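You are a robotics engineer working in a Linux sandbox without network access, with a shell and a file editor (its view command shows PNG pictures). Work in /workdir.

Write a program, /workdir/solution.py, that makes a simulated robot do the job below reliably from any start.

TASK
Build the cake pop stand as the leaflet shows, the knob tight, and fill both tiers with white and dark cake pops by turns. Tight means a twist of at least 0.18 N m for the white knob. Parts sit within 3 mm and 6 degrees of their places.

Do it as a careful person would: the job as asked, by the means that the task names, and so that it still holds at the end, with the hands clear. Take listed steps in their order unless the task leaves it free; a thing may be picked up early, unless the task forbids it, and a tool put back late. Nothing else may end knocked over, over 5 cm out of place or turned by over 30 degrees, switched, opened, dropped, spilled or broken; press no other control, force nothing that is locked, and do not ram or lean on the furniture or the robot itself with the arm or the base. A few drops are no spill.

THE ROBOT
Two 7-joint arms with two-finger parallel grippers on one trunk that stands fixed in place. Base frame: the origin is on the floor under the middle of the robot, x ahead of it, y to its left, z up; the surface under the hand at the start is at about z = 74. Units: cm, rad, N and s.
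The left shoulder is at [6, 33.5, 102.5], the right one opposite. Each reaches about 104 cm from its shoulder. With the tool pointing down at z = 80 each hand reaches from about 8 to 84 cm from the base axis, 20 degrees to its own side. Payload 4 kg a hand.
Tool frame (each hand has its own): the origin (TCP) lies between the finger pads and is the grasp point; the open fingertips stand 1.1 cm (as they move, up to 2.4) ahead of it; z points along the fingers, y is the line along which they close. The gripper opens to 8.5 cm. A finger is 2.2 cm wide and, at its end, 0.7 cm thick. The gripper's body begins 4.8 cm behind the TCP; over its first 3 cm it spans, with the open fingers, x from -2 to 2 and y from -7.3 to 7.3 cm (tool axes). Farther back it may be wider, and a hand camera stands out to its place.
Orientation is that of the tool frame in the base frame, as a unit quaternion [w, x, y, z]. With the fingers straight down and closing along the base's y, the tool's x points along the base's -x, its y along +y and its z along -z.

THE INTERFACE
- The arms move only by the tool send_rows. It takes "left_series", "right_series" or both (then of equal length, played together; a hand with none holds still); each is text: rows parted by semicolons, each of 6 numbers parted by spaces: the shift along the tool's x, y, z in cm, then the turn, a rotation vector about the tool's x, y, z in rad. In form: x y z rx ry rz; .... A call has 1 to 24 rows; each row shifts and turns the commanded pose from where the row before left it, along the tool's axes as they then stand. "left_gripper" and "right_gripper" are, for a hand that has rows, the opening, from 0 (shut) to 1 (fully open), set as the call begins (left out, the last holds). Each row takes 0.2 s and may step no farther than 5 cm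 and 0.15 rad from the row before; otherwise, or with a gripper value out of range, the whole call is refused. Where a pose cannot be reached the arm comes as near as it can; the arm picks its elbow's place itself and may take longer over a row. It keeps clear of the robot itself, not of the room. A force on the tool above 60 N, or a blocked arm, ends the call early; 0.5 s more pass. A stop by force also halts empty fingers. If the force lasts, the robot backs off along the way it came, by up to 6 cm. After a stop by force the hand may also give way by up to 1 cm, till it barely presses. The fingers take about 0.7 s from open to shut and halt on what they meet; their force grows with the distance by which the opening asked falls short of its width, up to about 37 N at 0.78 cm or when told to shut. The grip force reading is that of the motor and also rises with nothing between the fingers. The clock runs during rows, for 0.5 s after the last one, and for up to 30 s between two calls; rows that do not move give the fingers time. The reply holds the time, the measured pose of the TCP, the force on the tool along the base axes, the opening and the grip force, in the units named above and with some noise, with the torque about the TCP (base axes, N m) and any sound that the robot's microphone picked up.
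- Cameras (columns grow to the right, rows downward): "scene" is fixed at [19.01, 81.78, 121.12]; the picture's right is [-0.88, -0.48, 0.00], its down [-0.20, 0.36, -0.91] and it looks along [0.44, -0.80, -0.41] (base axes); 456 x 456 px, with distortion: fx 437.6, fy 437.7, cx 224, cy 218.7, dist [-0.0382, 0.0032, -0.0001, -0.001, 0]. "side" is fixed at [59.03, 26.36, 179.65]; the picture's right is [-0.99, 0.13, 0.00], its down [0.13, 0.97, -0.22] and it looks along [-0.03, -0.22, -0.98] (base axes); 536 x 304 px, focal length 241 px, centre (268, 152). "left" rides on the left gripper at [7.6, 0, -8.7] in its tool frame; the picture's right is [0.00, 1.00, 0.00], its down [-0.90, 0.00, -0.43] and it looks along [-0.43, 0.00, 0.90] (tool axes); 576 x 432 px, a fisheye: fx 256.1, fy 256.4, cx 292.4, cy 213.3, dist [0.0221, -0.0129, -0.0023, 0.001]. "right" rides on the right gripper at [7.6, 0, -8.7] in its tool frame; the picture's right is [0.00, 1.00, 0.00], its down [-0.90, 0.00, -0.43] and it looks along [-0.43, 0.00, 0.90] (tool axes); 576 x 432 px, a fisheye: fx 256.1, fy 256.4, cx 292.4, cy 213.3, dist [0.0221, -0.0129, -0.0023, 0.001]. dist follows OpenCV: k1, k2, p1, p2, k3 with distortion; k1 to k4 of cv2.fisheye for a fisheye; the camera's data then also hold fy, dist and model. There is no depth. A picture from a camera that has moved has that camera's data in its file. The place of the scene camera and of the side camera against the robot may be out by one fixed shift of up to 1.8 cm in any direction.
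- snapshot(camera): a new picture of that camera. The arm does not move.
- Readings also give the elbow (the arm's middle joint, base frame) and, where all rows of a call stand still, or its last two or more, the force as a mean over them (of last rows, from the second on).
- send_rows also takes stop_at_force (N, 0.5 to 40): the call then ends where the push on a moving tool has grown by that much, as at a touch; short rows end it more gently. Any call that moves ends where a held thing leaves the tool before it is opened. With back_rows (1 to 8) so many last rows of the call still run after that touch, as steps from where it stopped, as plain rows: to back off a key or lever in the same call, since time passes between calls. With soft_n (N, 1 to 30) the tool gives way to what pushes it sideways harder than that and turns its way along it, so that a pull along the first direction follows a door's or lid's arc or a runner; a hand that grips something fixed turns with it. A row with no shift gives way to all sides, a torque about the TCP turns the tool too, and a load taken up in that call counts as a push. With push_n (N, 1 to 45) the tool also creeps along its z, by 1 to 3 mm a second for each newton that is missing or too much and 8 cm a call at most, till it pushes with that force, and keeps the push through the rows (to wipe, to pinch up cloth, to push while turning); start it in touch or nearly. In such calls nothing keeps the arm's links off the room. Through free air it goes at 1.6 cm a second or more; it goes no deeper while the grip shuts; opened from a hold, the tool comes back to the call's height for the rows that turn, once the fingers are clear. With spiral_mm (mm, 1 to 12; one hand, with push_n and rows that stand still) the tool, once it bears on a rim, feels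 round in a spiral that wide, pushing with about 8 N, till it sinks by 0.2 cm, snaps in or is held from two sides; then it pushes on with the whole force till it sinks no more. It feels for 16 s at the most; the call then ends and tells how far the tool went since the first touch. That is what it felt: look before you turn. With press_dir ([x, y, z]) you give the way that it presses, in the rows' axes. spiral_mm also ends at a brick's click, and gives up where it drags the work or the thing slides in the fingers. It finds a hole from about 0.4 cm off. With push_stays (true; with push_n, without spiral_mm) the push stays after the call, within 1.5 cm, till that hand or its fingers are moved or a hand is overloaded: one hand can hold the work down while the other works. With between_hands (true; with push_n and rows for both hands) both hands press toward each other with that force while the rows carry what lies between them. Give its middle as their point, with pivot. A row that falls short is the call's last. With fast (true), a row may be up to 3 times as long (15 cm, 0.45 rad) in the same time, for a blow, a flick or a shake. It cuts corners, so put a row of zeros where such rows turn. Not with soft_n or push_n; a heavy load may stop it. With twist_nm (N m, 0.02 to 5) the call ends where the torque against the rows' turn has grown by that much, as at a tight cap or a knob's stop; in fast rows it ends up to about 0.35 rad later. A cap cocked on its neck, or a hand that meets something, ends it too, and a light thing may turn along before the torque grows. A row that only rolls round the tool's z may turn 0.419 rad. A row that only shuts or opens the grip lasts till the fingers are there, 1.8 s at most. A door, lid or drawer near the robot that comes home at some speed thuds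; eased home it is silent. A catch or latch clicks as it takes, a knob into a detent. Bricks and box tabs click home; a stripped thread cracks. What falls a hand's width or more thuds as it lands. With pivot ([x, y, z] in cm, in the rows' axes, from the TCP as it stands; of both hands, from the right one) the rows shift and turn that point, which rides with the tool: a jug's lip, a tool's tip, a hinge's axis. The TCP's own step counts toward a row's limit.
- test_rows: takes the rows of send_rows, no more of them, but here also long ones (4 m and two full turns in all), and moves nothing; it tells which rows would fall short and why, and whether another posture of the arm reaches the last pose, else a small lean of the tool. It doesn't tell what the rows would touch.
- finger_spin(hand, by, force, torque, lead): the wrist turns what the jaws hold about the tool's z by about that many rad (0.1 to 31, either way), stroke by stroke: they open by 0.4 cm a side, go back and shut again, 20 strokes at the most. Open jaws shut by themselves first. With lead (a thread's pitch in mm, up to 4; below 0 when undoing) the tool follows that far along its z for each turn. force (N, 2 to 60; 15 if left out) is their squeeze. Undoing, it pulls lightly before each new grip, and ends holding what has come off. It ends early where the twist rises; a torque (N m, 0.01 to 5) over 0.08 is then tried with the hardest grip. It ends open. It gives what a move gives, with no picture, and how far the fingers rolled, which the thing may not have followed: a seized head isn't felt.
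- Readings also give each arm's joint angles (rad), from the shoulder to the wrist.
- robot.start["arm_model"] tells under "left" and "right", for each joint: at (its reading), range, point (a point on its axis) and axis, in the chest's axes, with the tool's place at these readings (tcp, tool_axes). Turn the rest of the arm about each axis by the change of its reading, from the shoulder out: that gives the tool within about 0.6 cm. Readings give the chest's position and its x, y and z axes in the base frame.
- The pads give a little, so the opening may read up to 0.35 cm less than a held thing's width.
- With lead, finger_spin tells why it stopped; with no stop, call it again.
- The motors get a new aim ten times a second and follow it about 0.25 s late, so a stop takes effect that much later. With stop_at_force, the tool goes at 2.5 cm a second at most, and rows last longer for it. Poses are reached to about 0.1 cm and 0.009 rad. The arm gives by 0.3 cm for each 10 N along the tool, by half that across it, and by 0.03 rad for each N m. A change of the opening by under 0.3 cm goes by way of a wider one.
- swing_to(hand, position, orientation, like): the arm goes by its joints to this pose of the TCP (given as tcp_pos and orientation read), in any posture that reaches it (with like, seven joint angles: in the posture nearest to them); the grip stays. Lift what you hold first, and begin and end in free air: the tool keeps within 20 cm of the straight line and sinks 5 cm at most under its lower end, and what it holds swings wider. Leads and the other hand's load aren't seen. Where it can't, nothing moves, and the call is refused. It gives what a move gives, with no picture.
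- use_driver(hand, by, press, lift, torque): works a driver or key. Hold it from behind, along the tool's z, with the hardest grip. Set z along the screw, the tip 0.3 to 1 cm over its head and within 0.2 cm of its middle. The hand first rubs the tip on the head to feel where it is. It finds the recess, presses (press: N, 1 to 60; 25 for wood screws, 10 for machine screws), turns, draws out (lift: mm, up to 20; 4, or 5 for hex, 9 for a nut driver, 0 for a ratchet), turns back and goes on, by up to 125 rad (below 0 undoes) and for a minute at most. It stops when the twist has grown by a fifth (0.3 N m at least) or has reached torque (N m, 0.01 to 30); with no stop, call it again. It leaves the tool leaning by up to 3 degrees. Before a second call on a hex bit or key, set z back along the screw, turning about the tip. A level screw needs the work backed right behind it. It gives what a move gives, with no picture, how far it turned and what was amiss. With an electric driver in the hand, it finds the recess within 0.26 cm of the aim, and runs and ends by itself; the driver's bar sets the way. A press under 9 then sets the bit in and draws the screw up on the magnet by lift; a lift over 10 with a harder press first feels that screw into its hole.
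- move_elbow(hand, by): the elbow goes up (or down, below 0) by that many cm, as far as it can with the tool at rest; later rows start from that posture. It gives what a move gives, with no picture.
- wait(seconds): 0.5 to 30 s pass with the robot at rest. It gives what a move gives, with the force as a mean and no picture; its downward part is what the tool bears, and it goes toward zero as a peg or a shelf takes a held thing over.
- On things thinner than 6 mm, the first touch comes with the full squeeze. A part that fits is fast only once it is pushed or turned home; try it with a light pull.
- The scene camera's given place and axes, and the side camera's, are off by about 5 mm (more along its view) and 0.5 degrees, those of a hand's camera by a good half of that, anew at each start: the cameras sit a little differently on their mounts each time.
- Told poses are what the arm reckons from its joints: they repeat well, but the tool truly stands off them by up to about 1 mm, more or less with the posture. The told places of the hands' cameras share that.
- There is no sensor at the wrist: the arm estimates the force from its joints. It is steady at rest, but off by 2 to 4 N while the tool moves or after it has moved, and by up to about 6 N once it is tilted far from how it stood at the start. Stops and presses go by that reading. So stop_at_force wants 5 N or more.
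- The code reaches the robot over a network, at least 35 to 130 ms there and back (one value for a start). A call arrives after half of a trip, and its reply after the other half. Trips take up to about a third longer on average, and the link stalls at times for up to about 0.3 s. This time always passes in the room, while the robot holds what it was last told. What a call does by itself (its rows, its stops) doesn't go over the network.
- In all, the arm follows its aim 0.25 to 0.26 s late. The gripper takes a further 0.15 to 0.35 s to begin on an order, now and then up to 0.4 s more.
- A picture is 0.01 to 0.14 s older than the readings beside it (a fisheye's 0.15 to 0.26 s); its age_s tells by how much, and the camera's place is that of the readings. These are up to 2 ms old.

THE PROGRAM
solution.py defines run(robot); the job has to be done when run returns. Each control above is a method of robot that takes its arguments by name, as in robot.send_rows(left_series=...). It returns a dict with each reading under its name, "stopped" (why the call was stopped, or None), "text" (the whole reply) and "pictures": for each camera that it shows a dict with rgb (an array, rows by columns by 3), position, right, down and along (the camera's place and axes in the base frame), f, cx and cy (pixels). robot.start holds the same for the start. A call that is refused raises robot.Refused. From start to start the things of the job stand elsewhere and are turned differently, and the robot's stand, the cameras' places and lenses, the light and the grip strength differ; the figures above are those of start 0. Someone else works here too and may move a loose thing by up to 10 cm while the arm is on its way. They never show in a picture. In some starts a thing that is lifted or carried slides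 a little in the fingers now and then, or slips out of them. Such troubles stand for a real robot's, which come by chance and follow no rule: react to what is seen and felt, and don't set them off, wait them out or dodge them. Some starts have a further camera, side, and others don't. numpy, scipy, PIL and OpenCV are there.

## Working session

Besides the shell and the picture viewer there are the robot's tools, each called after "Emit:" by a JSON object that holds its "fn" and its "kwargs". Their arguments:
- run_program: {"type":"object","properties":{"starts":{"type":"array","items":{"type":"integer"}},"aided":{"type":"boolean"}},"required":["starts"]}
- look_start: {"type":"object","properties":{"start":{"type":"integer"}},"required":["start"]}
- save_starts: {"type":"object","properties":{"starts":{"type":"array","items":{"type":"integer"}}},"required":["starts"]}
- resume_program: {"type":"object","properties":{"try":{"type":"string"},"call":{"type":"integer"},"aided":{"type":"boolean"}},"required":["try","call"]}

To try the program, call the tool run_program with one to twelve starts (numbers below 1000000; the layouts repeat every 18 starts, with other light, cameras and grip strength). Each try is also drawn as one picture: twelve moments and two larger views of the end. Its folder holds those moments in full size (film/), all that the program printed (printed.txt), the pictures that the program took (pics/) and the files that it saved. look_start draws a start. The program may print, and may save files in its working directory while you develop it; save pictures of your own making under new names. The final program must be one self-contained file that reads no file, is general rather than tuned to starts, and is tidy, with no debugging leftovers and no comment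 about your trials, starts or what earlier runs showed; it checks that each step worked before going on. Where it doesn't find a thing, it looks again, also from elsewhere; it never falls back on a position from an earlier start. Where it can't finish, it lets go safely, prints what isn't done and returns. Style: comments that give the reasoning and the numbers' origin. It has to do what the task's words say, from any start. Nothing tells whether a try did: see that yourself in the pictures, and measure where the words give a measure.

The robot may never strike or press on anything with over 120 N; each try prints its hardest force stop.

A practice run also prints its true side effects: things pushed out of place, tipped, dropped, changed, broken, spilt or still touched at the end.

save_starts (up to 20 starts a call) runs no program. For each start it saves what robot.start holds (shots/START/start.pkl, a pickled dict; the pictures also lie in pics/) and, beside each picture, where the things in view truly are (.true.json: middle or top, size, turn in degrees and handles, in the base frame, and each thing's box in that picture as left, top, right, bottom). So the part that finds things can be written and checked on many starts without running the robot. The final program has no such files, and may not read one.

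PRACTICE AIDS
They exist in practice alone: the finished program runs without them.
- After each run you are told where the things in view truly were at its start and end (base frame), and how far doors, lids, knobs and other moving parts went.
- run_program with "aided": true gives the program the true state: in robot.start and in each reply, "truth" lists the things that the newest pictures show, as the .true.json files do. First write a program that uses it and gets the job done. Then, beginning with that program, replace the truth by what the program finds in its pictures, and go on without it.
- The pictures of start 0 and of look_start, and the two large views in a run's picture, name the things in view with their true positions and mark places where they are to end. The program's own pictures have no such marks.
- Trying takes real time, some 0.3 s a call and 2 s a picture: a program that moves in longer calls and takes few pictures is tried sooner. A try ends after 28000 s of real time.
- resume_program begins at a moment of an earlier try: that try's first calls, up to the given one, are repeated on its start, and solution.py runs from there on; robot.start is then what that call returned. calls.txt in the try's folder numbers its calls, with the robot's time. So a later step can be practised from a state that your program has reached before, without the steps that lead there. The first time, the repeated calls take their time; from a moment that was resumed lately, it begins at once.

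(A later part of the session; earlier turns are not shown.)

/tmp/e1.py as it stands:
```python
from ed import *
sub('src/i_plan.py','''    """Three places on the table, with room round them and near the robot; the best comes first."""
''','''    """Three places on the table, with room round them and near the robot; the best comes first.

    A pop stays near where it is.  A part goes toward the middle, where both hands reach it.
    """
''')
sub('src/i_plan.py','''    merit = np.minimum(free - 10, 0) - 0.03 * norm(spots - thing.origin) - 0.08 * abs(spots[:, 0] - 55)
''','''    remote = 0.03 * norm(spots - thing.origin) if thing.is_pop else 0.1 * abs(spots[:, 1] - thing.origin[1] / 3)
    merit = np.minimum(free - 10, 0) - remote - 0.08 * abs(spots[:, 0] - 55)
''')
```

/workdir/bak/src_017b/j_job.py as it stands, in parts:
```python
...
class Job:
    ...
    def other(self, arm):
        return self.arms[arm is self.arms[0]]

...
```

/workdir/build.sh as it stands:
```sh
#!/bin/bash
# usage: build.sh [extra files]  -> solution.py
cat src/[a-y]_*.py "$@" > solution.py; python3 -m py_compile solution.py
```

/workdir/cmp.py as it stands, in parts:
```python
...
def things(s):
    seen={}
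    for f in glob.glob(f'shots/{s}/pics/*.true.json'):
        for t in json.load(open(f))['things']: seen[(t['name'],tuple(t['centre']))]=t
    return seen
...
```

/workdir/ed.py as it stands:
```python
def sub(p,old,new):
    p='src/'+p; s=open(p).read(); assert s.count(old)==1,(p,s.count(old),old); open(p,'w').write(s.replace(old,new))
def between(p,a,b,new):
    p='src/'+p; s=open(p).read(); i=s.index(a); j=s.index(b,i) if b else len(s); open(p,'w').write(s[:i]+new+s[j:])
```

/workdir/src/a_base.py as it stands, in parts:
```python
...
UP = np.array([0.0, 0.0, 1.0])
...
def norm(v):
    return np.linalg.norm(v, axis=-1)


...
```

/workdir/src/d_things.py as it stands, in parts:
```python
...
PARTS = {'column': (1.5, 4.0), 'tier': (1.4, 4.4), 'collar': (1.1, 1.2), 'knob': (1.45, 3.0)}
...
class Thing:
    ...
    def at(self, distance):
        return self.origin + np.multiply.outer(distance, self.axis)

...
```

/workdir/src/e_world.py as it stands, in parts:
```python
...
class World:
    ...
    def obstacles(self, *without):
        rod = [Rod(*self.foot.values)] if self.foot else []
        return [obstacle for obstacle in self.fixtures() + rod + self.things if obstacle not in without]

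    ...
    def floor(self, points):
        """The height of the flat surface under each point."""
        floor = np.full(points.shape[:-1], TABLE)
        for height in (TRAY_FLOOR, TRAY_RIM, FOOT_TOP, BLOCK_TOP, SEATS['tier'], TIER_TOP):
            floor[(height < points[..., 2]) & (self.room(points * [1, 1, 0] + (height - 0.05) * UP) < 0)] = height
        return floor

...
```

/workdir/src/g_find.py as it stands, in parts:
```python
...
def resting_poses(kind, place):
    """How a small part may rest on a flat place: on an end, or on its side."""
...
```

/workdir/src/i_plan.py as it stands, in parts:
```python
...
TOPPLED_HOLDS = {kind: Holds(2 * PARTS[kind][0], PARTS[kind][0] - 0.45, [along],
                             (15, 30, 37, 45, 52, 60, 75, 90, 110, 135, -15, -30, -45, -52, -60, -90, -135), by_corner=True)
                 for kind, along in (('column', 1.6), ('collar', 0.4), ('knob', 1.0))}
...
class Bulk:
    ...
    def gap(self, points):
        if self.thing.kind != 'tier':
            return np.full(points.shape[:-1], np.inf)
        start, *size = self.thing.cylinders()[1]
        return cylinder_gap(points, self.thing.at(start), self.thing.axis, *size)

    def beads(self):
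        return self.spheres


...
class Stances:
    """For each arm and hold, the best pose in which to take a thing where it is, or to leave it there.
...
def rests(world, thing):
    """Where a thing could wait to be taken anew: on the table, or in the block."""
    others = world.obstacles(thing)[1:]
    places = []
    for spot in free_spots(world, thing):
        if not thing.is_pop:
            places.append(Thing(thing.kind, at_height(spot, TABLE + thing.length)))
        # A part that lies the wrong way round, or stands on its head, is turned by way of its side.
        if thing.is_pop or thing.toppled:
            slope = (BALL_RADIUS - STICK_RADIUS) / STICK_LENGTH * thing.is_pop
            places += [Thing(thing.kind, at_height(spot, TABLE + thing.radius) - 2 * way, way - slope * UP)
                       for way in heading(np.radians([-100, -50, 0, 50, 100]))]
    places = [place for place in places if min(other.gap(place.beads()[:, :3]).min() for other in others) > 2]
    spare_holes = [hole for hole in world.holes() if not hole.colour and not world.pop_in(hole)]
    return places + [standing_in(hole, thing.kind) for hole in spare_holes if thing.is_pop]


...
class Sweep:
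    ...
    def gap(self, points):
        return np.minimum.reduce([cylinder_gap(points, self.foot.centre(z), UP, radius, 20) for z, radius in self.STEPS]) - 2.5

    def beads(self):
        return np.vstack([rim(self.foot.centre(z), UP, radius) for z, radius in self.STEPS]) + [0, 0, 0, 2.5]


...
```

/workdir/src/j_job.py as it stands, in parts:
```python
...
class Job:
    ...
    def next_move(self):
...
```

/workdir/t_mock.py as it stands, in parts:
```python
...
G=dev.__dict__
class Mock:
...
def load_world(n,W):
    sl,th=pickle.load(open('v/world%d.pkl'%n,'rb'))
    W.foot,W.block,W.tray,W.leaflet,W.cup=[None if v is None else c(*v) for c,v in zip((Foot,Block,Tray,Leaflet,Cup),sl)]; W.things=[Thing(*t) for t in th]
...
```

```bash
cd /workdir; export OMP_NUM_THREADS=1; sed -i "s#'src/i_plan.py'#'i_plan.py'#" /tmp/e1.py; PYTHONPATH=. python3 /tmp/e1.py; cat > t_fall2.py <<'EOF'
"""Where toppled parts can't be taken: sample poses against obstacles."""
from t_mock import *
import t_mock
rng=np.random.default_rng(int(sys.argv[1]))
G['print']=lambda *a:0
import builtins
P=builtins.print
r=Mock(); r.bad=set(); r.width={}; j=r.job=Job(r)
for n in sys.argv[2:]:
    for kind in ('column','collar','knob'):
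      for rep in range(3):
        w=j.world=World(); load_world(int(n),w)
        w.things=[t for t in w.things if t.is_pop or list(PARTS).index(t.kind)>=list(PARTS).index(kind)]
        w.built=list(PARTS)[:list(PARTS).index(kind)]
        i,t=next((i,t) for i,t in enumerate(w.things) if t.kind==kind)
        for _ in range(999):
            p=np.array([rng.uniform(28,80),rng.uniform(-10,66),0]); p[2]=w.floor(p+90*UP); Q=resting_poses(t.kind,p); g=Q[rng.integers(1,len(Q))]
            gaps=[(o.gap(g.beads()[:,:3]).min(),type(o).__name__ if not isinstance(o,Thing) else o.kind) for o in w.obstacles(t)]
            if min(gaps)[0]>-.01 and min(gaps[1:])[0]<(0.3 if rep else 9) and g.toppled: w.things[i]=g; break
        t0=time.time(); m=j.next_move()
        src=Stances(w,j.arms,g,TOPPLED_HOLDS[kind],True)
        P(n,kind,g.at(g.length/2).round(0),g.axis.round(1),'near',[(round(a,1),b) for a,b in sorted(gaps[1:])[:2]],'take %.1f'%src.costs.min(), m and (m.thing.kind,m.goal.toppled,round(m.cost,1)),'%.0fs'%(time.time()-t0),flush=True)
EOF
(timeout 280 python3 t_fall2.py 1 4 9 13 > /tmp/f1.txt 2>&1 &) ; timeout 280 python3 t_fall2.py 2 5 16 0 > /tmp/f2.txt 2>&1; sleep 5; cat /tmp/f1.txt /tmp/f2.txt | sed 's/np.float64//g'
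```

```text
4 column [77. 14. 76.] [ 0.3 -1.   0. ] near [((0.7), 'Foot'), ((1.0), 'Leaflet')] take inf ('dark', False, (0.1)) 10s
4 column [69. 13. 78.] [ 0.7 -0.7  0. ] near [((0.0), 'Foot'), ((2.2), 'Rod')] take inf ('dark', False, (0.1)) 9s
4 column [52.  0. 76.] [ 1.  -0.3  0. ] near [((0.0), 'white'), ((1.6), 'white')] take inf ('white', False, (4.1)) 8s
4 collar [39. 10. 75.] [ 1.  -0.3  0. ] near [((8.0), 'white'), ((16.7), 'Foot')] take 0.8 ('collar', True, (4.0)) 2s
4 collar [67. 11. 84.] [ 1.  -0.3  0. ] near [((-0.0), 'tier'), ((3.2), 'Rod')] take 1.2 ('collar', False, (5.0)) 1s
4 collar [66. 31. 76.] [0.3 1.  0. ] near [((0.0), 'Tray'), ((5.1), 'Foot')] take 1.5 ('collar', True, (4.2)) 2s
4 knob [68. 37. 76.] [-0.7  0.7 -0. ] near [((0.0), 'Tray'), ((9.5), 'Foot')] take 0.8 ('knob', True, (3.9)) 2s
4 knob [76. -7. 79.] [-1.   0.3 -0. ] near [((0.0), 'Block'), ((1.0), 'dark')] take inf ('dark', False, (0.4)) 6s
4 knob [62.  9. 78.] [-0.7  0.7 -0. ] near [((0.0), 'Foot'), ((1.8), 'tier')] take inf ('dark', False, (0.1)) 10s
9 column [48. 14. 76.] [ 0.3 -1.   0. ] near [((4.0), 'Foot'), ((13.1), 'Rod')] take 0.7 ('white', False, (3.5)) 4s
9 column [62. 23. 78.] [0.3 1.  0. ] near [((0.0), 'Foot'), ((4.0), 'Rod')] take 1.0 ('column', True, (4.1)) 2s
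9 column [63. 25. 78.] [ 1.  -0.3  0. ] near [((0.0), 'Foot'), ((3.1), 'Tray')] take 0.7 ('column', False, (4.7)) 1s
9 collar [58. 54. 75.] [0.7 0.7 0. ] near [((1.2), 'Tray'), ((22.7), 'Cup')] take 4.8 ('white', False, (5.9)) 4s
9 collar [68. 50. 76.] [0.3 1.  0. ] near [((0.0), 'Tray'), ((13.3), 'Cup')] take 2.1 ('white', False, (5.9)) 4s
9 collar [67. 35. 76.] [ 1.  -0.3  0. ] near [((0.0), 'Tray'), ((4.3), 'knob')] take 0.9 ('white', False, (5.9)) 4s
9 knob [69. 12. 78.] [-0.7 -0.7 -0. ] near [((0.0), 'Foot'), ((1.7), 'tier')] take inf ('white', False, (6.2)) 4s
5 column [42. 13. 76.] [ 1.  -0.3  0. ] near [((5.9), 'Foot'), ((9.8), 'Tray')] take 0.6 ('column', False, (8.9)) 2s
5 column [66.  4. 78.] [0.3 1.  0. ] near [((0.0), 'Foot'), ((6.5), 'Rod')] take 0.9 ('column', True, (2.9)) 2s
5 column [57.  1. 78.] [0.7 0.7 0. ] near [((0.0), 'Foot'), ((0.7), 'Rod')] take 1.1 ('column', False, (2.3)) 1s
5 collar [63. 22. 76.] [ 1.  -0.3  0. ] near [((0.0), 'Tray'), ((3.2), 'knob')] take 2.0 ('collar', False, (4.0)) 1s
5 collar [48.  4. 78.] [0.7 0.7 0. ] near [((0.0), 'Foot'), ((3.6), 'tier')] take 1.1 ('collar', False, (3.6)) 1s
5 collar [72. 39. 76.] [0.7 0.7 0. ] near [((0.0), 'Tray'), ((2.4), 'Leaflet')] take 1.5 ('collar', False, (3.7)) 1s
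5 knob [49. 29. 75.] [-1.  -0.3 -0. ] near [((1.4), 'Tray'), ((14.7), 'Foot')] take 1.0 ('knob', False, (4.9)) 1s
5 knob [65. 25. 76.] [1.  0.3 0. ] near [((0.0), 'Tray'), ((7.0), 'Leaflet')] take 0.8 ('knob', False, (3.0)) 1s
5 knob [49.  5. 78.] [-1.   0.3 -0. ] near [((0.0), 'Foot'), ((1.9), 'tier')] take 1.1 ('knob', True, (4.2)) 2s
16 column [37.  4. 76.] [0.7 0.7 0. ] near [((7.8), 'Foot'), ((14.2), 'white')] take 0.7 ('column', False, (6.8)) 1s
16 column [69. -9. 79.] [0.3 1.  0. ] near [((0.0), 'Block'), ((2.7), 'dark')] take 3.1 ('column', True, (6.3)) 1s
16 column [51. 13. 78.] [ 0.7 -0.7  0. ] near [((0.0), 'Foot'), ((4.4), 'Tray')] take 0.7 ('column', False, (4.9)) 1s
16 collar [57. 49. 75.] [ 0.7 -0.7  0. ] near [((6.0), 'Tray'), ((19.2), 'Cup')] take 0.8 ('collar', False, (3.2)) 1s
16 collar [69. 21. 76.] [1.  0.3 0. ] near [((0.0), 'Tray'), ((1.8), 'knob')] take inf ('knob', False, (1.0)) 2s
16 collar [57. 12. 78.] [ 0.7 -0.7  0. ] near [((0.0), 'Foot'), ((1.9), 'tier')] take inf ('dark', False, (4.3)) 8s
16 knob [63.  6. 78.] [-0.7 -0.7 -0. ] near [((0.0), 'Foot'), ((1.1), 'tier')] take inf ('dark', False, (4.3)) 8s
16 knob [53.  4. 85.] [-0.3 -1.  -0. ] near [((0.0), 'tier'), ((1.5), 'collar')] take 2.5 ('knob', False, (6.1)) 1s
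16 knob [60. 12. 78.] [-1.  -0.3 -0. ] near [((0.0), 'Foot'), ((1.1), 'tier')] take inf ('dark', False, (4.3)) 8s
0 column [66. 10. 78.] [0.7 0.7 0. ] near [((0.0), 'Foot'), ((6.5), 'Tray')] take 0.6 ('column', True, (3.4)) 2s
0 column [55. 22. 76.] [ 0.7 -0.7  0. ] near [((0.0), 'Tray'), ((5.5), 'Foot')] take 1.9 ('column', False, (6.0)) 1s
0 column [62.  7. 78.] [ 1.  -0.3  0. ] near [((0.0), 'Foot'), ((0.6), 'Rod')] take inf ('dark', False, (0.0)) 9s
0 collar [77. 37. 75.] [0.7 0.7 0. ] near [((2.6), 'Leaflet'), ((3.4), 'Cup')] take 7.2 ('collar', False, (12.1)) 1s
0 collar [52. 11. 78.] [0.7 0.7 0. ] near [((0.0), 'Foot'), ((3.7), 'tier')] take 2.4 ('collar', False, (9.5)) 2s
0 collar [62.  7. 84.] [ 1.  -0.3  0. ] near [((-0.0), 'tier'), ((2.4), 'Rod')] take 1.0 ('collar', False, (9.3)) 2s
0 knob [72. 17. 75.] [-1.  -0.3 -0. ] near [((0.6), 'Tray'), ((2.7), 'Leaflet')] take inf ('dark', False, (0.0)) 7s
0 knob [56. 14. 78.] [-0.7  0.7 -0. ] near [((0.0), 'Foot'), ((2.3), 'tier')] take 2.1 ('knob', True, (5.2)) 2s
0 knob [61. 27. 76.] [-0.3  1.  -0. ] near [((0.0), 'Tray'), ((10.7), 'Foot')] take 0.8 ('knob', False, (4.1)) 1s
```

```bash
cd /workdir; cat src/b_gripper.py src/e_world.py; sed -n 1,140p src/d_things.py
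```

```text
# ------------------------------------------------------------------ the gripper

OPEN = 8.5
RELEASE = 1.0       # the fingers let go by this much
PAD_HALF_WIDTH = 1.1
PAD_THICKNESS = 0.75
CAMERA_PLACE = np.array([7.6, 0.0, -8.7])
CAMERA_TILT = 0.4443            # the camera looks along (-0.43, 0, 0.90) of the tool
CAMERA_AXES = turn([0, -CAMERA_TILT, 0]) @ turn([0, 0, np.pi / 2])


def fingertip(opening):
    """How far the fingertips stand ahead of the TCP: they swing forward as they shut."""
    return float(np.interp(opening, [1.5, 3.0, 4.5, 6.5, OPEN], [2.4, 2.35, 2.14, 1.7, 1.06]))


def finger_boxes(opening):
    """Corners (low, high) in tool axes of boxes round the pads, their backs and the links."""
    half, tip = opening / 2, fingertip(opening)
    one = np.array([
        [[-PAD_HALF_WIDTH, half, tip - 3.75], [PAD_HALF_WIDTH, half + PAD_THICKNESS, tip]],
        [[-0.9, half + PAD_THICKNESS, tip - 3.75], [0.9, half + 1.25, tip - 0.6]],
        [[-1.5, half, tip - 5.2], [1.5, half + 1.8, tip - 3.7]],
        [[-1.5, half, tip - 5.2], [1.5, half + 3.3, tip - 4.1]],
        [[-1.9, min(half, 2.5), -9.5], [1.9, max(6.8, half + 3.2), tip - 5.0]]])
    other = np.sort(one * [1, -1, 1], axis=1)
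    palm = [[[-2.0, -4.0, -10.0], [2.0, 4.0, -4.8]]]
    return np.concatenate([one, other, palm])


# What lies behind the palm: the base, its cable box, the camera, the camera's holder
# and the wrist, whose centre is 31 cm behind the TCP.
BODY_BOXES = np.array([
    [[-3.9, -3.9, -14.0], [3.9, 3.9, -7.0]],
    [[-5.3, -2.0, -12.4], [-3.0, 2.0, -8.2]],
    [[4.0, -1.5, -12.5], [10.2, 1.5, -8.2]],
    [[3.7, -4.7, -16.5], [8.0, 4.7, -14.0]],
    [[-4.5, -4.5, -36.0], [4.5, 4.5, -14.0]]])


def gripper_boxes(opening):
    """The fingers, and the body with 0.5 cm to spare for its cables and screws."""
    return np.concatenate([finger_boxes(opening), BODY_BOXES + [[-0.5], [0.5]]])


def box_corners(box):
    return np.array(list(itertools.product(*box.T)))


def box_edges(box, spacing):
    """Points along the twelve edges of a box."""
    corners = box_corners(box)
    return np.concatenate([
        np.linspace(a, b, int(norm(b - a) / spacing) + 2)
        for a, b in itertools.combinations(corners, 2) if np.count_nonzero(a != b) == 1])


# ------------------------------------------------------------------ what is known of the room

class Hole:
    """A hole for a stick; colour is what the leaflet wants in it, or None in the drying block."""

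    def __init__(self, owner, index, mouth, depth, colour):
        self.owner, self.index, self.mouth, self.depth, self.colour = owner, index, mouth, depth, colour
        self.ball = mouth + (STICK_LENGTH - depth) * UP

    def holds(self, pop):
        # A stick has some play in its hole, and may not have gone all the way in.
        return pop.is_pop and norm(pop.origin - self.ball - 0.3 * UP) < 1.3


class World:
    def __init__(self):
        self.foot = self.block = self.tray = self.leaflet = self.cup = None
        self.things = []        # the pops, and the parts that are not on the rod
        self.built = []         # the kinds of the parts on the rod
        self.tier_turn = np.pi / 4      # from the foot's x axis to a hole of the tier, as the leaflet shows

    def seat(self, kind):
        """A part as it sits in the finished stand."""
        return Thing(kind, self.foot.centre(SEATS[kind] + PARTS[kind][1]), -UP, heading(self.foot.yaw + self.tier_turn))

    def next_part(self):
        return next((kind for kind in PARTS if kind not in self.built), None)

    def on_rod(self, thing):
        return not thing.is_pop and thing.upright and norm((thing.origin - self.foot.middle)[:2]) < 1

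    def holes(self):
        """In the leaflet's view from above, the foot's left hole and the tier's far left one are dark."""
        owners = [('block', self.block.holes(), BLOCK_HOLE_DEPTH)] if self.block else []
        if 'tier' in self.built:
            owners.append(('tier', self.seat('tier').holes(), HOLE_DEPTH))
        owners.append(('foot', self.foot.holes(), HOLE_DEPTH))
        return [Hole(owner, i, mouth, depth, None if owner == 'block' else COLOURS[(i + 1) % 2])
                for owner, mouths, depth in owners for i, mouth in enumerate(mouths)]

    def pop_in(self, hole):
        return next(filter(hole.holds, self.things), None)

    def filled(self, hole):
        """Whether a hole has the pop in it that the leaflet wants there."""
        return any(hole.holds(thing) and thing.kind == hole.colour for thing in self.things)

    def hole_of(self, thing):
        return next((hole for hole in self.holes() if hole.holds(thing)), None)

    def fixtures(self):
        found = [Bench()] + [slab for slab in (self.foot, self.block, self.tray, self.leaflet, self.cup) if slab]
        return found + [self.seat(kind) for kind in self.built]

    def obstacles(self, *without):
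        rod = [Rod(*self.foot.values)] if self.foot else []
        return [obstacle for obstacle in self.fixtures() + rod + self.things if obstacle not in without]

    def room(self, points):
        """The free space round points, leaving the loose things out."""
        return np.minimum.reduce([fixture.gap(points) for fixture in self.fixtures()])

    def floor(self, points):
        """The height of the flat surface under each point."""
        floor = np.full(points.shape[:-1], TABLE)
        for height in (TRAY_FLOOR, TRAY_RIM, FOOT_TOP, BLOCK_TOP, SEATS['tier'], TIER_TOP):
            floor[(height < points[..., 2]) & (self.room(points * [1, 1, 0] + (height - 0.05) * UP) < 0)] = height
        return floor

    def bed(self, place, radius):
        """Where a round, flat underside comes to rest: its middle lies as low as the floor lets it.

        Returns the middle and the way up from it.
        """
        offsets = level_patch(radius, radius / 12).reshape(-1, 3)
        offsets = offsets[norm(offsets) < radius]
        floor = self.floor(at_height(place, ROD_TOP) + offsets)
        *slope, height = optimize.linprog(UP, -(offsets + UP), -floor, bounds=(None, None)).x
        return at_height(place, height), unit(UP - [*slope, 0])

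    def hides(self, view, points):
        """Which points the foot, the block or the tier hide: the line of sight comes out through their top."""
        tops = [(self.foot, FOOT_TOP), (self.block, BLOCK_TOP), ('tier' in self.built and self.seat('tier'), TIER_TOP)]
        sight, hidden = view.position - points, False
        for solid, top in tops:
            if solid:
                rise = top - 0.1 - points[..., 2:]
                hidden = hidden | ((rise[..., 0] > 0) & (solid.gap(points + sight * rise / sight[..., 2:]) < 0.3))
        return hidden


def box_gaps(points, boxes):
    """The distance from each point to the nearest of the boxes."""
    return beyond(*(np.maximum(boxes[:, 0, i] - points[..., i, None], points[..., i, None] - boxes[:, 1, i])
                    for i in range(3))).min(-1)


def gripper_gaps(poses, boxes, obstacles, held=None):
    """How near the gripper, with what it holds, comes to each obstacle: one column for each."""
    corners = np.vstack([beads(box_corners(box)) for box in boxes])
    spheres = np.vstack([corners, held.beads()]) if held else corners
    centres = poses.to_room(spheres[:, :3])
    low, high = boxes[:, 0].min(0) - 4, boxes[:, 1].max(0) + 4
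    columns = []
    for obstacle in obstacles:
        edges = obstacle.beads()
        # A pop is all beads, so the gripper's corners tell nothing new about it.
        first = len(corners) * getattr(obstacle, 'is_pop', False)
        faces = (obstacle.gap(centres[:, first:]) - spheres[first:, 3]).min(1, initial=9.0)
        local = poses.to_tool(edges[:, :3])
        near = np.all((local > low) & (local < high), -1)
        gaps = np.full(near.shape, 9.0)
        gaps[near] = box_gaps(local[near], boxes)
        columns.append(np.minimum(faces, (gaps - edges[:, 3]).min(1, initial=9.0)))
    return np.column_stack(columns)


# ------------------------------------------------------------------ the things of the job
# All sizes are in cm, measured from pictures and by touch.

TABLE = 74.0
TRAY_HALF = np.array([10.0, 11.5])
TRAY_FLOOR, TRAY_RIM = TABLE + 0.4, TABLE + 1.1
BLOCK_HALF = np.array([9.0, 12.2])
BLOCK_TOP = TABLE + 3.6
BLOCK_HOLES = np.array([[x, y] for x, ys in ((-7, (-7, 0, 7)), (0, (-10.5, -3.5, 3.5, 10.5)), (7, (-7, 0, 7)))
                        for y in ys])
FOOT_RADIUS, FOOT_TOP, FOOT_HOLE_RING = 9.5, TABLE + 2.8, 7.7
ROD_RADIUS, ROD_TOP = 0.4, TABLE + 13.5
TIER_RADIUS, TIER_HOLE_RING, HUB_HEIGHT = 5.2, 3.9, 2.0
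HOLE_DEPTH, BLOCK_HOLE_DEPTH = 2.0, 3.05
BALL_RADIUS, STICK_RADIUS, STICK_LENGTH = 1.55, 0.2, 9.45      # length from the ball's centre
CUP_RADIUS, CUP_TOP = 5.0, TABLE + 12
COLOURS = ('white', 'dark')

# The parts in the leaflet's order, each with its radius where it is gripped and its height.
PARTS = {'column': (1.5, 4.0), 'tier': (1.4, 4.4), 'collar': (1.1, 1.2), 'knob': (1.45, 3.0)}
# How the small parts show, with their rounded edges: the edges of the top and the underside
# (distance from the top, radius), and the straight stretches of the side (from, to, radius).
# The knob is domed, and bulges near its top.
PROFILES = {'column': ((0, 1.43), (4.0, 1.45), [(0.3, 3.7, 1.5)]),
            'collar': ((0, 0.99), (1.2, 0.93), [(0.3, 0.9, 0.97)]),
            'knob': ((0.18, 1.1), (3.0, 1.22), [(0.7, 1.2, 1.42), (2.0, 2.8, 1.23)])}
BORE_RADIUS = 0.47
NAMES = {'white': 'white cake pop', 'dark': 'dark cake pop', 'column': 'white column', 'tier': 'upper tier',
         'collar': 'brass collar', 'knob': 'white knob'}
# The height of each part's underside in the finished stand.
SEATS = dict(zip(PARTS, FOOT_TOP + np.cumsum([0] + [height for _, height in PARTS.values()])))
TIER_TOP = SEATS['collar'] - HUB_HEIGHT


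def beyond(*overs):
    """The distance from a solid, given how far a point lies beyond faces that are square to each other."""
    return np.sqrt(sum(np.maximum(over, 0) ** 2 for over in overs)) + np.minimum(np.maximum.reduce(overs), 0)


def cylinder_gap(points, origin, axis, radius, length):
    offset = points - origin
    along = offset @ axis
    aside = np.sqrt(np.maximum(np.einsum('...i,...i', offset, offset) - along ** 2, 0))
    return beyond(aside - radius, abs(along - length / 2) - length / 2)


def beads(points, radius=0.0):
    """Spheres as rows of x, y, z and radius."""
    points = np.reshape(points, (-1, 3))
    return np.column_stack([points, np.full(len(points), radius)])


def rim(centre, axis, radius):
    return beads(circle(centre, axis, radius, int(7 * radius) + 4, None, 0).points)


class Thing:
    """A part or a cake pop.

    origin is the middle of a part's top, or of a pop's ball.  axis runs from there through
    the thing, and points down once it is in place.  spoke points at one of the tier's holes.

    Like every obstacle it has gap(points), the distance to its faces, and beads(), spheres
    along its edges.  Two solids can only meet with an edge or corner of one of them.
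    """

    def __init__(self, kind, origin, axis=-UP, spoke=None):
        self.kind, self.is_pop = kind, kind in COLOURS
        self.radius, self.length = (BALL_RADIUS, STICK_LENGTH) if self.is_pop else PARTS[kind]
        self.origin, self.axis = np.array(origin, float), unit(axis)
        if spoke is None:
            spoke = heading(0.0) if abs(self.axis[2]) > 0.985 else UP
        self.spoke = unit(spoke - self.axis * (spoke @ self.axis))

    def at(self, distance):
        return self.origin + np.multiply.outer(distance, self.axis)

    @property
    def end(self):
        return self.at(self.length)

    @property
    def upright(self):
        return self.axis[2] < -0.985

    @property
    def toppled(self):
        return self.kind in PROFILES and not self.upright

    @property
    def frame(self):
        return np.column_stack([self.spoke, np.cross(self.axis, self.spoke), self.axis])

    def moved(self, rotation, shift):
        return Thing(self.kind, rotation @ self.origin + shift, rotation @ self.axis, rotation @ self.spoke)

    def nudged(self, values):
        """Shifted by values[:3] and turned about its origin by values[3:]."""
        rotation = turn(values[3:])
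        return Thing(self.kind, self.origin + values[:3], rotation @ self.axis, rotation @ self.spoke)

    def holes(self):
        """The tier's four holes."""
        side = np.cross(self.axis, self.spoke)
        return self.at(HUB_HEIGHT) + TIER_HOLE_RING * np.array([self.spoke, side, -self.spoke, -side])

    def cylinders(self):
        """Each as its distance from the origin, its radius and its length."""
        if self.is_pop:
            return [(0, STICK_RADIUS, STICK_LENGTH)]
        disc = [(HUB_HEIGHT, TIER_RADIUS, self.length - HUB_HEIGHT)] * (self.kind == 'tier')
        return [(0, self.radius, self.length)] + disc

    def gap(self, points):
        gaps = [cylinder_gap(points, self.at(start), self.axis, *size) for start, *size in self.cylinders()]
        return np.minimum.reduce(gaps + [norm(points - self.origin) - BALL_RADIUS] * self.is_pop)

    def beads(self):
        if self.is_pop:
            stick = beads(self.at(np.linspace(1.8, STICK_LENGTH - STICK_RADIUS, 9)), STICK_RADIUS)
            return np.vstack([beads(self.origin, BALL_RADIUS), stick])
        return np.vstack([rim(self.at(start + share * length), self.axis, radius)
                          for start, radius, length in self.cylinders() for share in (0, 0.5, 1)])

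    def outline(self, view):
        if self.is_pop:
            return self.ball_edges(view) + self.stick_edges(view)
        if self.kind == 'tier':
            return self.tier_edges(view)
        top, underside, stretches = PROFILES[self.kind]
        brass = self.kind == 'collar'
        cue = (YELLOW, 1) if brass else (ANY, 0)
        sight = self.origin - view.position
        steep, held = abs(unit(sight) @ self.axis) > 0.95, norm(sight) < 14.5
        edges = []
        for (distance, radius), outward in ((top, -self.axis), (underside, self.axis)):
            centre = self.at(distance)
            face_shows = (view.position - centre) @ outward > 0
```

```bash
cd /workdir; export OMP_NUM_THREADS=1; cat t_sv.py; cat src/dev_rec.py; (timeout 200 python3 t_mock.py 0 3 > /tmp/f1.txt 2>&1 &); timeout 200 python3 t_fall.py 1 10; cat /tmp/f1.txt
```

```text
"""Re-run the part finders on every recorded survey in which parts were loose."""
from dev import *
import dev
def surveys(run):
    L=looks(run); out=[]; cur=[]
    for l in L+[None]:
        if l and l.caller.startswith(('lookout','calibrate')):
            if l.caller.startswith('lookout'): cur.append(l)
        elif cur:
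            out+= [cur[i:i+12] for i in range(0,len(cur),12)] if 'knob' not in cur[0].world.built else []; cur=[]
    return L,out
def views_of_survey(L,S):
    mounts={l.d['side']:l.d['mount'] for l in L[:max(S[-1].i,20)+1]}
    return [l.view(mounts[l.d['side']]) for l in S]
def world_of(V,S):
    W=World(); W.foot,W.block,W.leaflet=find_wood(V); W.tray=find_tray(V); W.cup=find_cup(V); W.built=list(S[0].world.built); return W
if __name__=='__main__':
    verbose='v' in sys.argv; out=[]
    if not verbose: dev.__dict__['print']=lambda *a:out.append(a)
    for run in [a for a in sys.argv[1:] if a!='v']:
        L,SS=surveys(run)
        for S in SS:
            t0=time.time(); V=views_of_survey(L,S); W=world_of(V,S); o='%s@%d'%(run[:3]+run[9:],S[0].i); T={}
            for l in S:
                for t in l.truth or []: T[t['name']]=t
            for k in ('tier','column','collar','knob'):
                if k in W.built: continue
                out.clear(); t=find_tier(V,W) if k=='tier' else find_part(k,V,W)
                if t: W.things.append(t)
                tr=[x for n,x in T.items() if k in n]
                sup=[a[-1] for a in out] if k=='tier' else [a[5]+'/'+a[-1] for a in out[:2]]
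                o+=' | %s %s %s %s'%(k[:3]+k[-1],None if not t else (t.at(t.length/2)-(tr[0]['centre'] if tr else 0)).round(1),'' if not t or t.upright else t.axis,' '.join(sup))
            sys.stdout.write(o+' %.0fs\n'%(time.time()-t0)); sys.stdout.flush()


class Recorder:
    """Development only: logs every call and reply (without the pixels)."""
    def __init__(self, robot):
        self._robot = robot
        self.start = robot.start
        self.Refused = robot.Refused
        self.log = [('start', {}, self._slim(robot.start))]
        self.t = 0

    @staticmethod
    def _slim(r):
        out = dict(r)
        out['pictures'] = {c: {k: v for k, v in p.items() if k != 'rgb'} for c, p in r['pictures'].items()}
        return out

    def __getattr__(self, name):
        def call(**kw):
            try:
                r = getattr(self._robot, name)(**kw)
            except self.Refused as e:
                self.log.append((name, kw, str(e)))
                raise
            self.log.append((name, kw, self._slim(r)))
            self.t = r.get('t', self.t)
            import time; self.log[-1][2]['wall'] = time.time()
            return r
        return call


_run, _print, _lines, _rec, _looks, _look, _init = run, print, [], [], [], Arm.look, Job.__init__


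def print(*a):
    _lines.append('%3d/%-3d ' % (len(_rec[0].log), len(_looks) - 1) + ' '.join(str(x) for x in a))


def _plain(t):
    return t and (t.kind, t.origin.copy(), t.axis.copy(), t.spoke.copy())


def _job_init(self, robot):
    _rec.append(self)
    _init(self, robot)


def _arm_look(self):
    import sys
    view, w, f = _look(self), _rec[1].world, sys._getframe(1)
    slabs = {n: getattr(w, n) and getattr(w, n).values.copy() for n in ('foot', 'block', 'tray', 'leaflet', 'cup')}
    about = {n: _plain(v) for n, v in f.f_locals.items() if isinstance(v, Thing)}
    _looks.append(dict(call=len(_rec[0].log) - 1, side=self.side, tcp=self.pose.tcp.copy(), axes=self.pose.axes.copy(), opening=self.opening,
                       mount=self.mount.copy(), held=_plain(self.held), width=self.width, slabs=slabs, things=[_plain(t) for t in w.things], built=list(w.built),
                       tier_turn=w.tier_turn, caller=f.f_code.co_name + '<' + f.f_back.f_code.co_name, about=about))
    return view


Arm.look, Job.__init__ = _arm_look, _job_init


def run(robot):
    import pickle, traceback
    rec = Recorder(robot); _rec.append(rec)
    np.set_printoptions(precision=2, suppress=True, linewidth=200)
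    try:
        _run(rec)
    except Exception:
        _lines.append(traceback.format_exc()); _print(_lines[-1][-300:])
    finally:
        pickle.dump(rec.log, open('log.pkl', 'wb'))
        pickle.dump(_looks, open('looks.pkl', 'wb'))
        open('dev.txt', 'w').write('\n'.join(_lines) + '\n')
        _print('\n'.join(l for l in _lines if l[8:9] not in ' ' and ' -> ' not in l and not l.startswith('Traceback'))[-700:])
10 [] colu(54,64,75.5>78.0)l p45 s1 c2.8 | coll(56,-8,78.7>75.2)r p37 s1 c4.6 | knob(69,31,75.4>75.4)l p-90 s2 c6.2 | knob(42,12,75.4>77.0)r p45 s1 c3.5 | knob(56,-28,77.0>77.0)r p0 s0 c0.9 | knob(56,-28,77.0>77.0)r p0 s0 c0.9 | knob(56,-28,77.0>77.0)r p0 s0 c0.9 | knob(56,-28,77.0>77.0)r p0 s0 c0.9 | knob(56,-28,77.0>77.0)r p0 s0 c0.9 | knob(56,-28,77.0>77.0)r p0 s0 c0.9 | knob(56,-28,77.0>77.0)r p0 s0 c0.9 | knob(56,-28,
13 collar [68. -8. 79.] [ 1.  -0.3  0. ] near [(np.float64(0.0), 'Block'), (np.float64(0.1), 'white')] take inf ('white', False, np.float64(0.1)) 9s
13 collar [57. 19. 84.] [0.7 0.7 0. ] near [(np.float64(-0.0), 'tier'), (np.float64(3.6), 'Rod')] take 0.8 ('collar', False, np.float64(2.5)) 2s
13 knob [59. 55. 76.] [-1.  -0.3 -0. ] near [(np.float64(0.0), 'Tray'), (np.float64(21.1), 'Cup')] take 3.4 ('knob', True, np.float64(6.2)) 3s
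13 knob [69. 41. 76.] [-0.7  0.7 -0. ] near [(np.float64(0.0), 'Tray'), (np.float64(9.4), 'Leaflet')] take 0.8 ('knob', True, np.float64(3.7)) 3s
13 knob [67. 39. 76.] [ 0.7 -0.7  0. ] near [(np.float64(0.0), 'Tray'), (np.float64(7.3), 'Foot')] take 0.8 ('knob', False, np.float64(3.1)) 1s
```

```bash
cd /workdir; cat src/h_arm.py
```

```text
# ------------------------------------------------------------------ the arms

# From robot.start['arm_model']: three joints meet in the shoulder and three in the wrist.
SHOULDER = np.array([6.0, 33.5, 102.5])
UPPER_ARM, FOREARM, HAND = 42.07, 31.44, 31.0
STRETCH = 71.3          # shoulder to wrist; the elbow is then still bent by half a radian
EASY_JOINTS = [0.0, 0.2, 0.0, 1.7, 0.0, 1.25, 0.0]      # elbow up, fingers down, no joint near a limit


class Pose:
    """One or many poses of a tool: the TCP, and the tool's axes as columns."""

    def __init__(self, tcp, axes):
        self.tcp, self.ahead = np.broadcast_arrays(np.array(tcp, float), np.asarray(axes)[..., 2])
        self.axes = np.broadcast_to(axes, self.tcp.shape + (3,))

    def __getitem__(self, index):
        return Pose(self.tcp[index], self.axes[index])

    def __len__(self):
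        return len(self.tcp)

    def shifted(self, shift):
        return Pose(self.tcp + shift, self.axes)

    def backed(self, distance):
        return self.shifted(-distance * self.ahead)

    def turned(self, rotation, centre):
        return Pose(centre + rotation @ (self.tcp - centre), rotation @ self.axes)

    def plumb(self):
        return self.turned(shortest_turn(self.ahead, -UP), self.tcp)

    @property
    def camera(self):
        return self.tcp + self.axes @ CAMERA_PLACE

    def to_room(self, points):
        return self.tcp[..., None, :] + points @ np.swapaxes(self.axes, -1, -2)

    def to_tool(self, points):
        return (points - self.tcp[..., None, :]) @ self.axes

    def misses(self, other, distance, angle):
        return norm(self.tcp - other.tcp) > distance or norm(turn_vector(self.axes.T @ other.axes)) > angle


def leaning(lean, spin):
    """Tool axes: fingers down and spun about the vertical, then tipped by the rotation vector lean."""
    return turn(lean) @ turn(np.multiply.outer(spin, UP)) @ DOWN


def glide(a, b, extra_turns=0):
    """Poses from a to b, 1.2 cm or 0.045 rad apart: close enough not to skip over a stick."""
    leans = [shortest_turn(-UP, pose.ahead) for pose in (a, b)]
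    spin, end_spin = (bearing(-lean.T @ pose.axes[:, 0]) for lean, pose in zip(leans, (a, b)))
    lean, end_lean = turn_vector(leans)
    whirl = wrap(end_spin - spin) + extra_turns * TAU
    count = int(max(norm(b.tcp - a.tcp) / 1.2, (norm(end_lean - lean) + abs(whirl)) / 0.045)) + 2
    return Pose(np.linspace(a.tcp, b.tcp, count),
                leaning(np.linspace(lean, end_lean, count), np.linspace(spin, spin + whirl, count)))


class Arm:
    def __init__(self, robot, side):
        self.robot, self.side = robot, side
        self.sign = 1 if side == 'left' else -1
        self.shoulder = SHOULDER * [1, self.sign, 1]
        # At home the hand is beside the work and its camera on the far side, which puts
        # the last joint in the middle of its range.
        self.home = Pose([40.0, 51.0 * self.sign, 105.0], leaning(np.zeros(3), np.pi))
        self.other, self.mount = None, np.zeros(6)
        self.held, self.width = None, 0.0       # the thing in the fingers, in the tool's axes, and how wide it is
        self.aim, self.shunned = None, []       # the last pose it went for, and those where something failed
        self.take(robot.start)

    def take(self, reply):
        def read(name):
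            return reply[f'{self.side}_{name}']

        self.pose = Pose(read('tcp_pos'), Rotation.from_quat(np.roll(read('orientation'), -1)).as_matrix())
        self.opening, self.squeeze = read('grip_width'), read('grasp_force')
        self.joints = np.array(read('joint angles'))
        self.force, self.moment = np.array(read('wrist_force')), np.array(read('moment'))
        stopped = reply.get('stopped')
        if self.held and (self.opening < self.width - 0.8 or 'left the tool' in (stopped or '')):
            # The fingers may have shut on something else, such as the rod, and would carry it off.
            kind = self.held.kind
            self.let_go(self.width + RELEASE)
            raise Trouble(f'the {NAMES[kind]} has left the {self.side} hand')
        return stopped

    @property
    def load(self):
        """The held thing, in the room's axes."""
        return self.held.moved(self.pose.axes, self.pose.tcp)

    @load.setter
    def load(self, thing):
        self.held = thing.moved(self.pose.axes.T, -self.pose.tcp @ self.pose.axes)

    def posture(self, poses):
        """The wrist's place and its three joint angles, with the elbow up as the arm likes it."""
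        wrist = poses.tcp - HAND * poses.ahead
        way, stretch = unit(wrist - self.shoulder), norm(wrist - self.shoulder)[..., None]
        along = (UPPER_ARM ** 2 - FOREARM ** 2 + stretch ** 2) / (2 * stretch)
        rise = np.sqrt(np.maximum(UPPER_ARM ** 2 - along ** 2, 1))
        fore = unit((stretch - along) * way - rise * unit(UP - way * way[..., 2:]))
        elbow_axis, bend_axis = unit(np.cross(UP, way)), unit(np.cross(fore, poses.ahead))

        def angle(a, b, about):
            return self.sign * np.arctan2(dot(np.cross(a, b), about), dot(a, b))

        return (wrist, angle(elbow_axis, bend_axis, fore), angle_between(fore, poses.ahead),
                angle(bend_axis, -poses.axes[..., 1], poses.ahead))

    def shares(self, poses):
        """For each of the arm's limits: 0 where it is far off, and 1 at the limit."""
        wrist, roll, bend, twist = self.posture(poses)
        stretch = norm(wrist - self.shoulder)
        # Each with the value up to which it is easy, and its limit.  The limits stay 0.15
        # to 0.3 rad inside the joints' ranges, away from the straight wrist, where the arm
        # loses a freedom, from the trunk and from the other hand's home.
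        limits = [(stretch, 66, STRETCH), (stretch, 42, 34), (wrist[..., 0], 32, 24),
                  (self.sign * wrist[..., 1], -12, -32), (self.sign * poses.tcp[..., 1], -22, -36),
                  (abs(roll), 1.0, 1.8), (bend, 0.7, 0.35), (bend, 1.6, 1.9), (abs(twist), 1.8, 2.8)]
        return np.array([np.maximum((value - easy) / (limit - easy), 0) for value, easy, limit in limits])

    def strain(self, poses):
        """0 where the arm is at ease, about 1 near a limit, and infinite beyond."""
        shares = self.shares(poses)
        # Poses within some 3 cm and 25 degrees of a failed one count as hard.
        likeness = [np.exp(np.einsum('...ij,ij', poses.axes, pose.axes) / 0.2 - 15 - (norm(poses.tcp - pose.tcp) / 3) ** 2)
                    for pose in self.shunned]
        return np.where(shares > 1, np.inf, shares ** 2).sum(0) + 2 * sum(likeness)

    def within_reach(self, poses):
        """The poses, drawn level toward the shoulder where they are too far from it."""
        way = poses.tcp - HAND * poses.ahead - self.shoulder
        level = way * [1, 1, 0]
        excess = norm(level) - np.sqrt((STRETCH + 0.3) ** 2 - way[..., 2] ** 2)
        return poses.shifted(-unit(level) * np.maximum(excess, 0)[..., None])

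    def rows(self, poses, pace):
        """Rows through these poses, of at most `pace` cm and 0.14 rad."""
        rows, last = [], self.pose
        for pose in poses:
            spin = turn_vector(last.axes.T @ pose.axes)
            count = int(max(norm(pose.tcp - last.tcp) / pace, norm(spin) / 0.14)) + 1
            for i in range(count):
                axes = last.axes @ turn(spin * i / count)
                rows.append([*(pose.tcp - last.tcp) @ axes / count, *spin / count])
            last = pose
        return rows

    def series(self, rows):
        return {f'{self.side}_series': ';'.join(' '.join(f'{value:.5f}' for value in row) for row in rows)}

    def send(self, rows, **options):
        """Returns why the arm stopped early, or None."""
        for first in range(0, len(rows), 24):
            stopped = self.take(self.robot.send_rows(**self.series(rows[first:first + 24]), **options))
            if stopped:
                return stopped

    def follow(self, poses, pace=4.0):
        """Through free air.  Two still rows let the arm settle before a picture."""
        stopped = self.send(self.rows(poses, pace) + still(2))
        if stopped:
            raise Trouble(f'the {self.side} arm was stopped: {stopped}')

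    def feel(self, pose, force, pace=0.4):
        """Slowly to a pose; tells whether a touch stopped it."""
        return bool(self.send(self.rows([pose], pace), stop_at_force=force))

    def grip(self, opening):
        self.send(still(2), **{f'{self.side}_gripper': opening / OPEN})

    def roll(self, angle, **options):
        """About the tool's z, in the longest rows that are allowed for that."""
        count = int(abs(angle) / 0.4) + 1
        return self.send([[0, 0, 0, 0, 0, angle / count]] * count + still(1), **options)

    def let_go(self, opening):
        self.held = None
        self.grip(opening)

    def aimed(self, goal):
        """The pose, turned least from the present one, that brings the held thing to the goal."""
        load = self.load
        rotation = shortest_turn(load.axis, goal.axis)
        if load.kind == 'tier':
            rotation = turn(UP * wrap(bearing(goal.spoke) - bearing(rotation @ load.spoke), TAU / 4)) @ rotation
        return Pose(goal.origin - rotation @ (load.origin - self.pose.tcp), rotation @ self.pose.axes)

    def tip_at(self, point):
        """The pose that holds a pop plumb with its tip at a point."""
        return self.aimed(Thing(self.held.kind, point + STICK_LENGTH * UP))

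    @property
    def overhang(self):
        """How far a held thing reaches beyond the fingertips."""
        return max(self.held.beads()[:, 2].max() - 2, 0) if self.held else 0

    def swing_home(self):
        """By the joints, which also undoes a wound-up wrist or a flipped shoulder."""
        position = self.home.tcp + self.overhang / 2 * UP
        orientation = np.roll(Rotation.from_matrix(np.array(self.home.axes)).as_quat(), 1)
        self.take(self.robot.swing_to(hand=self.side, position=position.tolist(), orientation=orientation.tolist(),
                                      like=EASY_JOINTS))

    def look(self):
        picture = self.robot.snapshot(camera=self.side)['pictures'][self.side]
        return View(picture, self.side, self.pose.tcp, self.opening, self.mount)


def still(count):
    return [[0.0] * 6] * count
```

```bash
cd /workdir; export OMP_NUM_THREADS=1; pkill -f t_fall2; cat > /tmp/e1.py <<'EOF'
from ed import *
sub('i_plan.py','''    remote = 0.03 * norm(spots - thing.origin) if thing.is_pop else 0.1 * abs(spots[:, 1] - thing.origin[1] / 3)
    merit = np.minimum(free - 10, 0) - remote - 0.08 * abs(spots[:, 0] - 55)
''','''    remote = 0.03 * norm(spots - thing.origin) + 0.12 * np.maximum(abs(spots[:, 1]) - 15, 0) * (not thing.is_pop)
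    merit = np.minimum(free - (10 if thing.is_pop else 8), 0) - remote - 0.08 * abs(spots[:, 0] - 55)
''')
sub('i_plan.py','''    places = [place for place in places if min(other.gap(place.beads()[:, :3]).min() for other in others) > 2]
''','''    places = [place for place in places if min(other.gap(place.beads()[:, :3]).min() for other in others) > 2
              and norm(place.origin - thing.origin) + norm(place.end - thing.end) > 3]
''')
EOF
PYTHONPATH=. python3 /tmp/e1.py; (timeout 300 python3 t_fall.py 3 0 6 8 14 > /tmp/f3.txt 2>&1 &); timeout 300 python3 t_fall.py 1 10 4 9 11; sleep 10; cat /tmp/f3.txt; head -c 600 /tmp/f1.txt | strings
```

```text
10 [] colu(54,64,75.5>78.0)l p45 s1 c2.8 | coll(56,-8,78.7>75.2)r p37 s1 c4.6 | knob(69,31,75.4>75.4)l p-90 s2 c6.1 | knob(44,10,75.4>77.0)r p45 s1 c3.4 | knob(50,-24,77.0>77.0)r p0 s0 c1.0
4 [] Not done: column, tier, collar, knob.
9 [] whit(68,5,75.6>75.6)l p-112 s0 c3.6 | colu(65,29,75.9>75.5)l p60 s1 c3.1 | colu(42,-14,75.5>78.0)r p-45 s1 c2.6 | coll(36,64,75.1>75.2)l p-52 s4 c8.6 | Trouble: the brass collar does not fit its place as it is held. | knob(54,-3,75.4>77.0)l p45 s3 c6.6
11 [] colu(74,-8,79.1>75.5)r p60 s3 c6.9 | colu(50,22,75.5>78.0)r p45 s1 c2.2 | coll(51,-5,75.1>75.2)l p45 s1 c4.6 | knob(60,55,75.4>77.0)l p37 s3 c5.1
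0 [] coll(58,-3,77.9>75.2)l p30 s3 c5.4 | colu(31,9,75.5>78.0)r p-60 s4 c8.7 | knob(48,28,75.4>77.0)l p37 s1 c3.3
6 [] colu(57,47,75.5>78.0)l p45 s3 c5.6 | coll(77,12,75.1>75.2)l p45 s1 c6.1 | knob(28,65,75.4>77.0)l p-45 s1 c3.7
8 [] coll(58,26,77.9>75.2)l p37 s3 c5.8 | colu(43,59,75.5>78.0)l p45 s1 c3.4 | knob(31,44,75.4>77.0)l p-45 s1 c3.6
14 [] colu(59,13,78.3>78.0)r p37 s1 c2.5 | Not done: collar, knob.bash: strings: command not found
```

```bash
cd /workdir; export OMP_NUM_THREADS=1; ./build.sh src/dev_rec.py src/dev_zdrop.py; cp -r src bak/src_020; ls runs | tail -3; (nohup python3 t_mock.py 0 1 2 3 4 5 6 7 8 9 10 11 12 13 14 15 16 17 > /tmp/mock.txt 2>&1 &); (nohup python3 t_sv.py $(cd runs; ls -d 019_*) > /tmp/sv.txt 2>&1 &); sleep 45; cat /tmp/mock.txt /tmp/sv.txt
```

```text
019_start85
019_start86
019_start87
0 moves 14 t 805 cpu 23 ['The knob bears a twist of about 0.35 N m.', 'The stand is built and filled.'] []
01976@0 | tier [70.  44.9 76.5]  0.98 | coln [67.  34.2 76.4]  0.91/0.90 0.41/0.43 | colr [59.1 37.5 75. ]  0.92/0.87 | knob [75.9 32.8 75.9]  0.76/0.73 0.54/0.52 16s
01977@0 | tier [65.4 35.9 76.5]  0.94 | coln [49.7 23.7 76. ]  0.75/0.74 0.31/0.48 | colr [49.9 34.9 74.6]  0.68/0.75 | knob [68.4 22.9 75.9]  0.70/0.70 0.51/0.59 19s
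```

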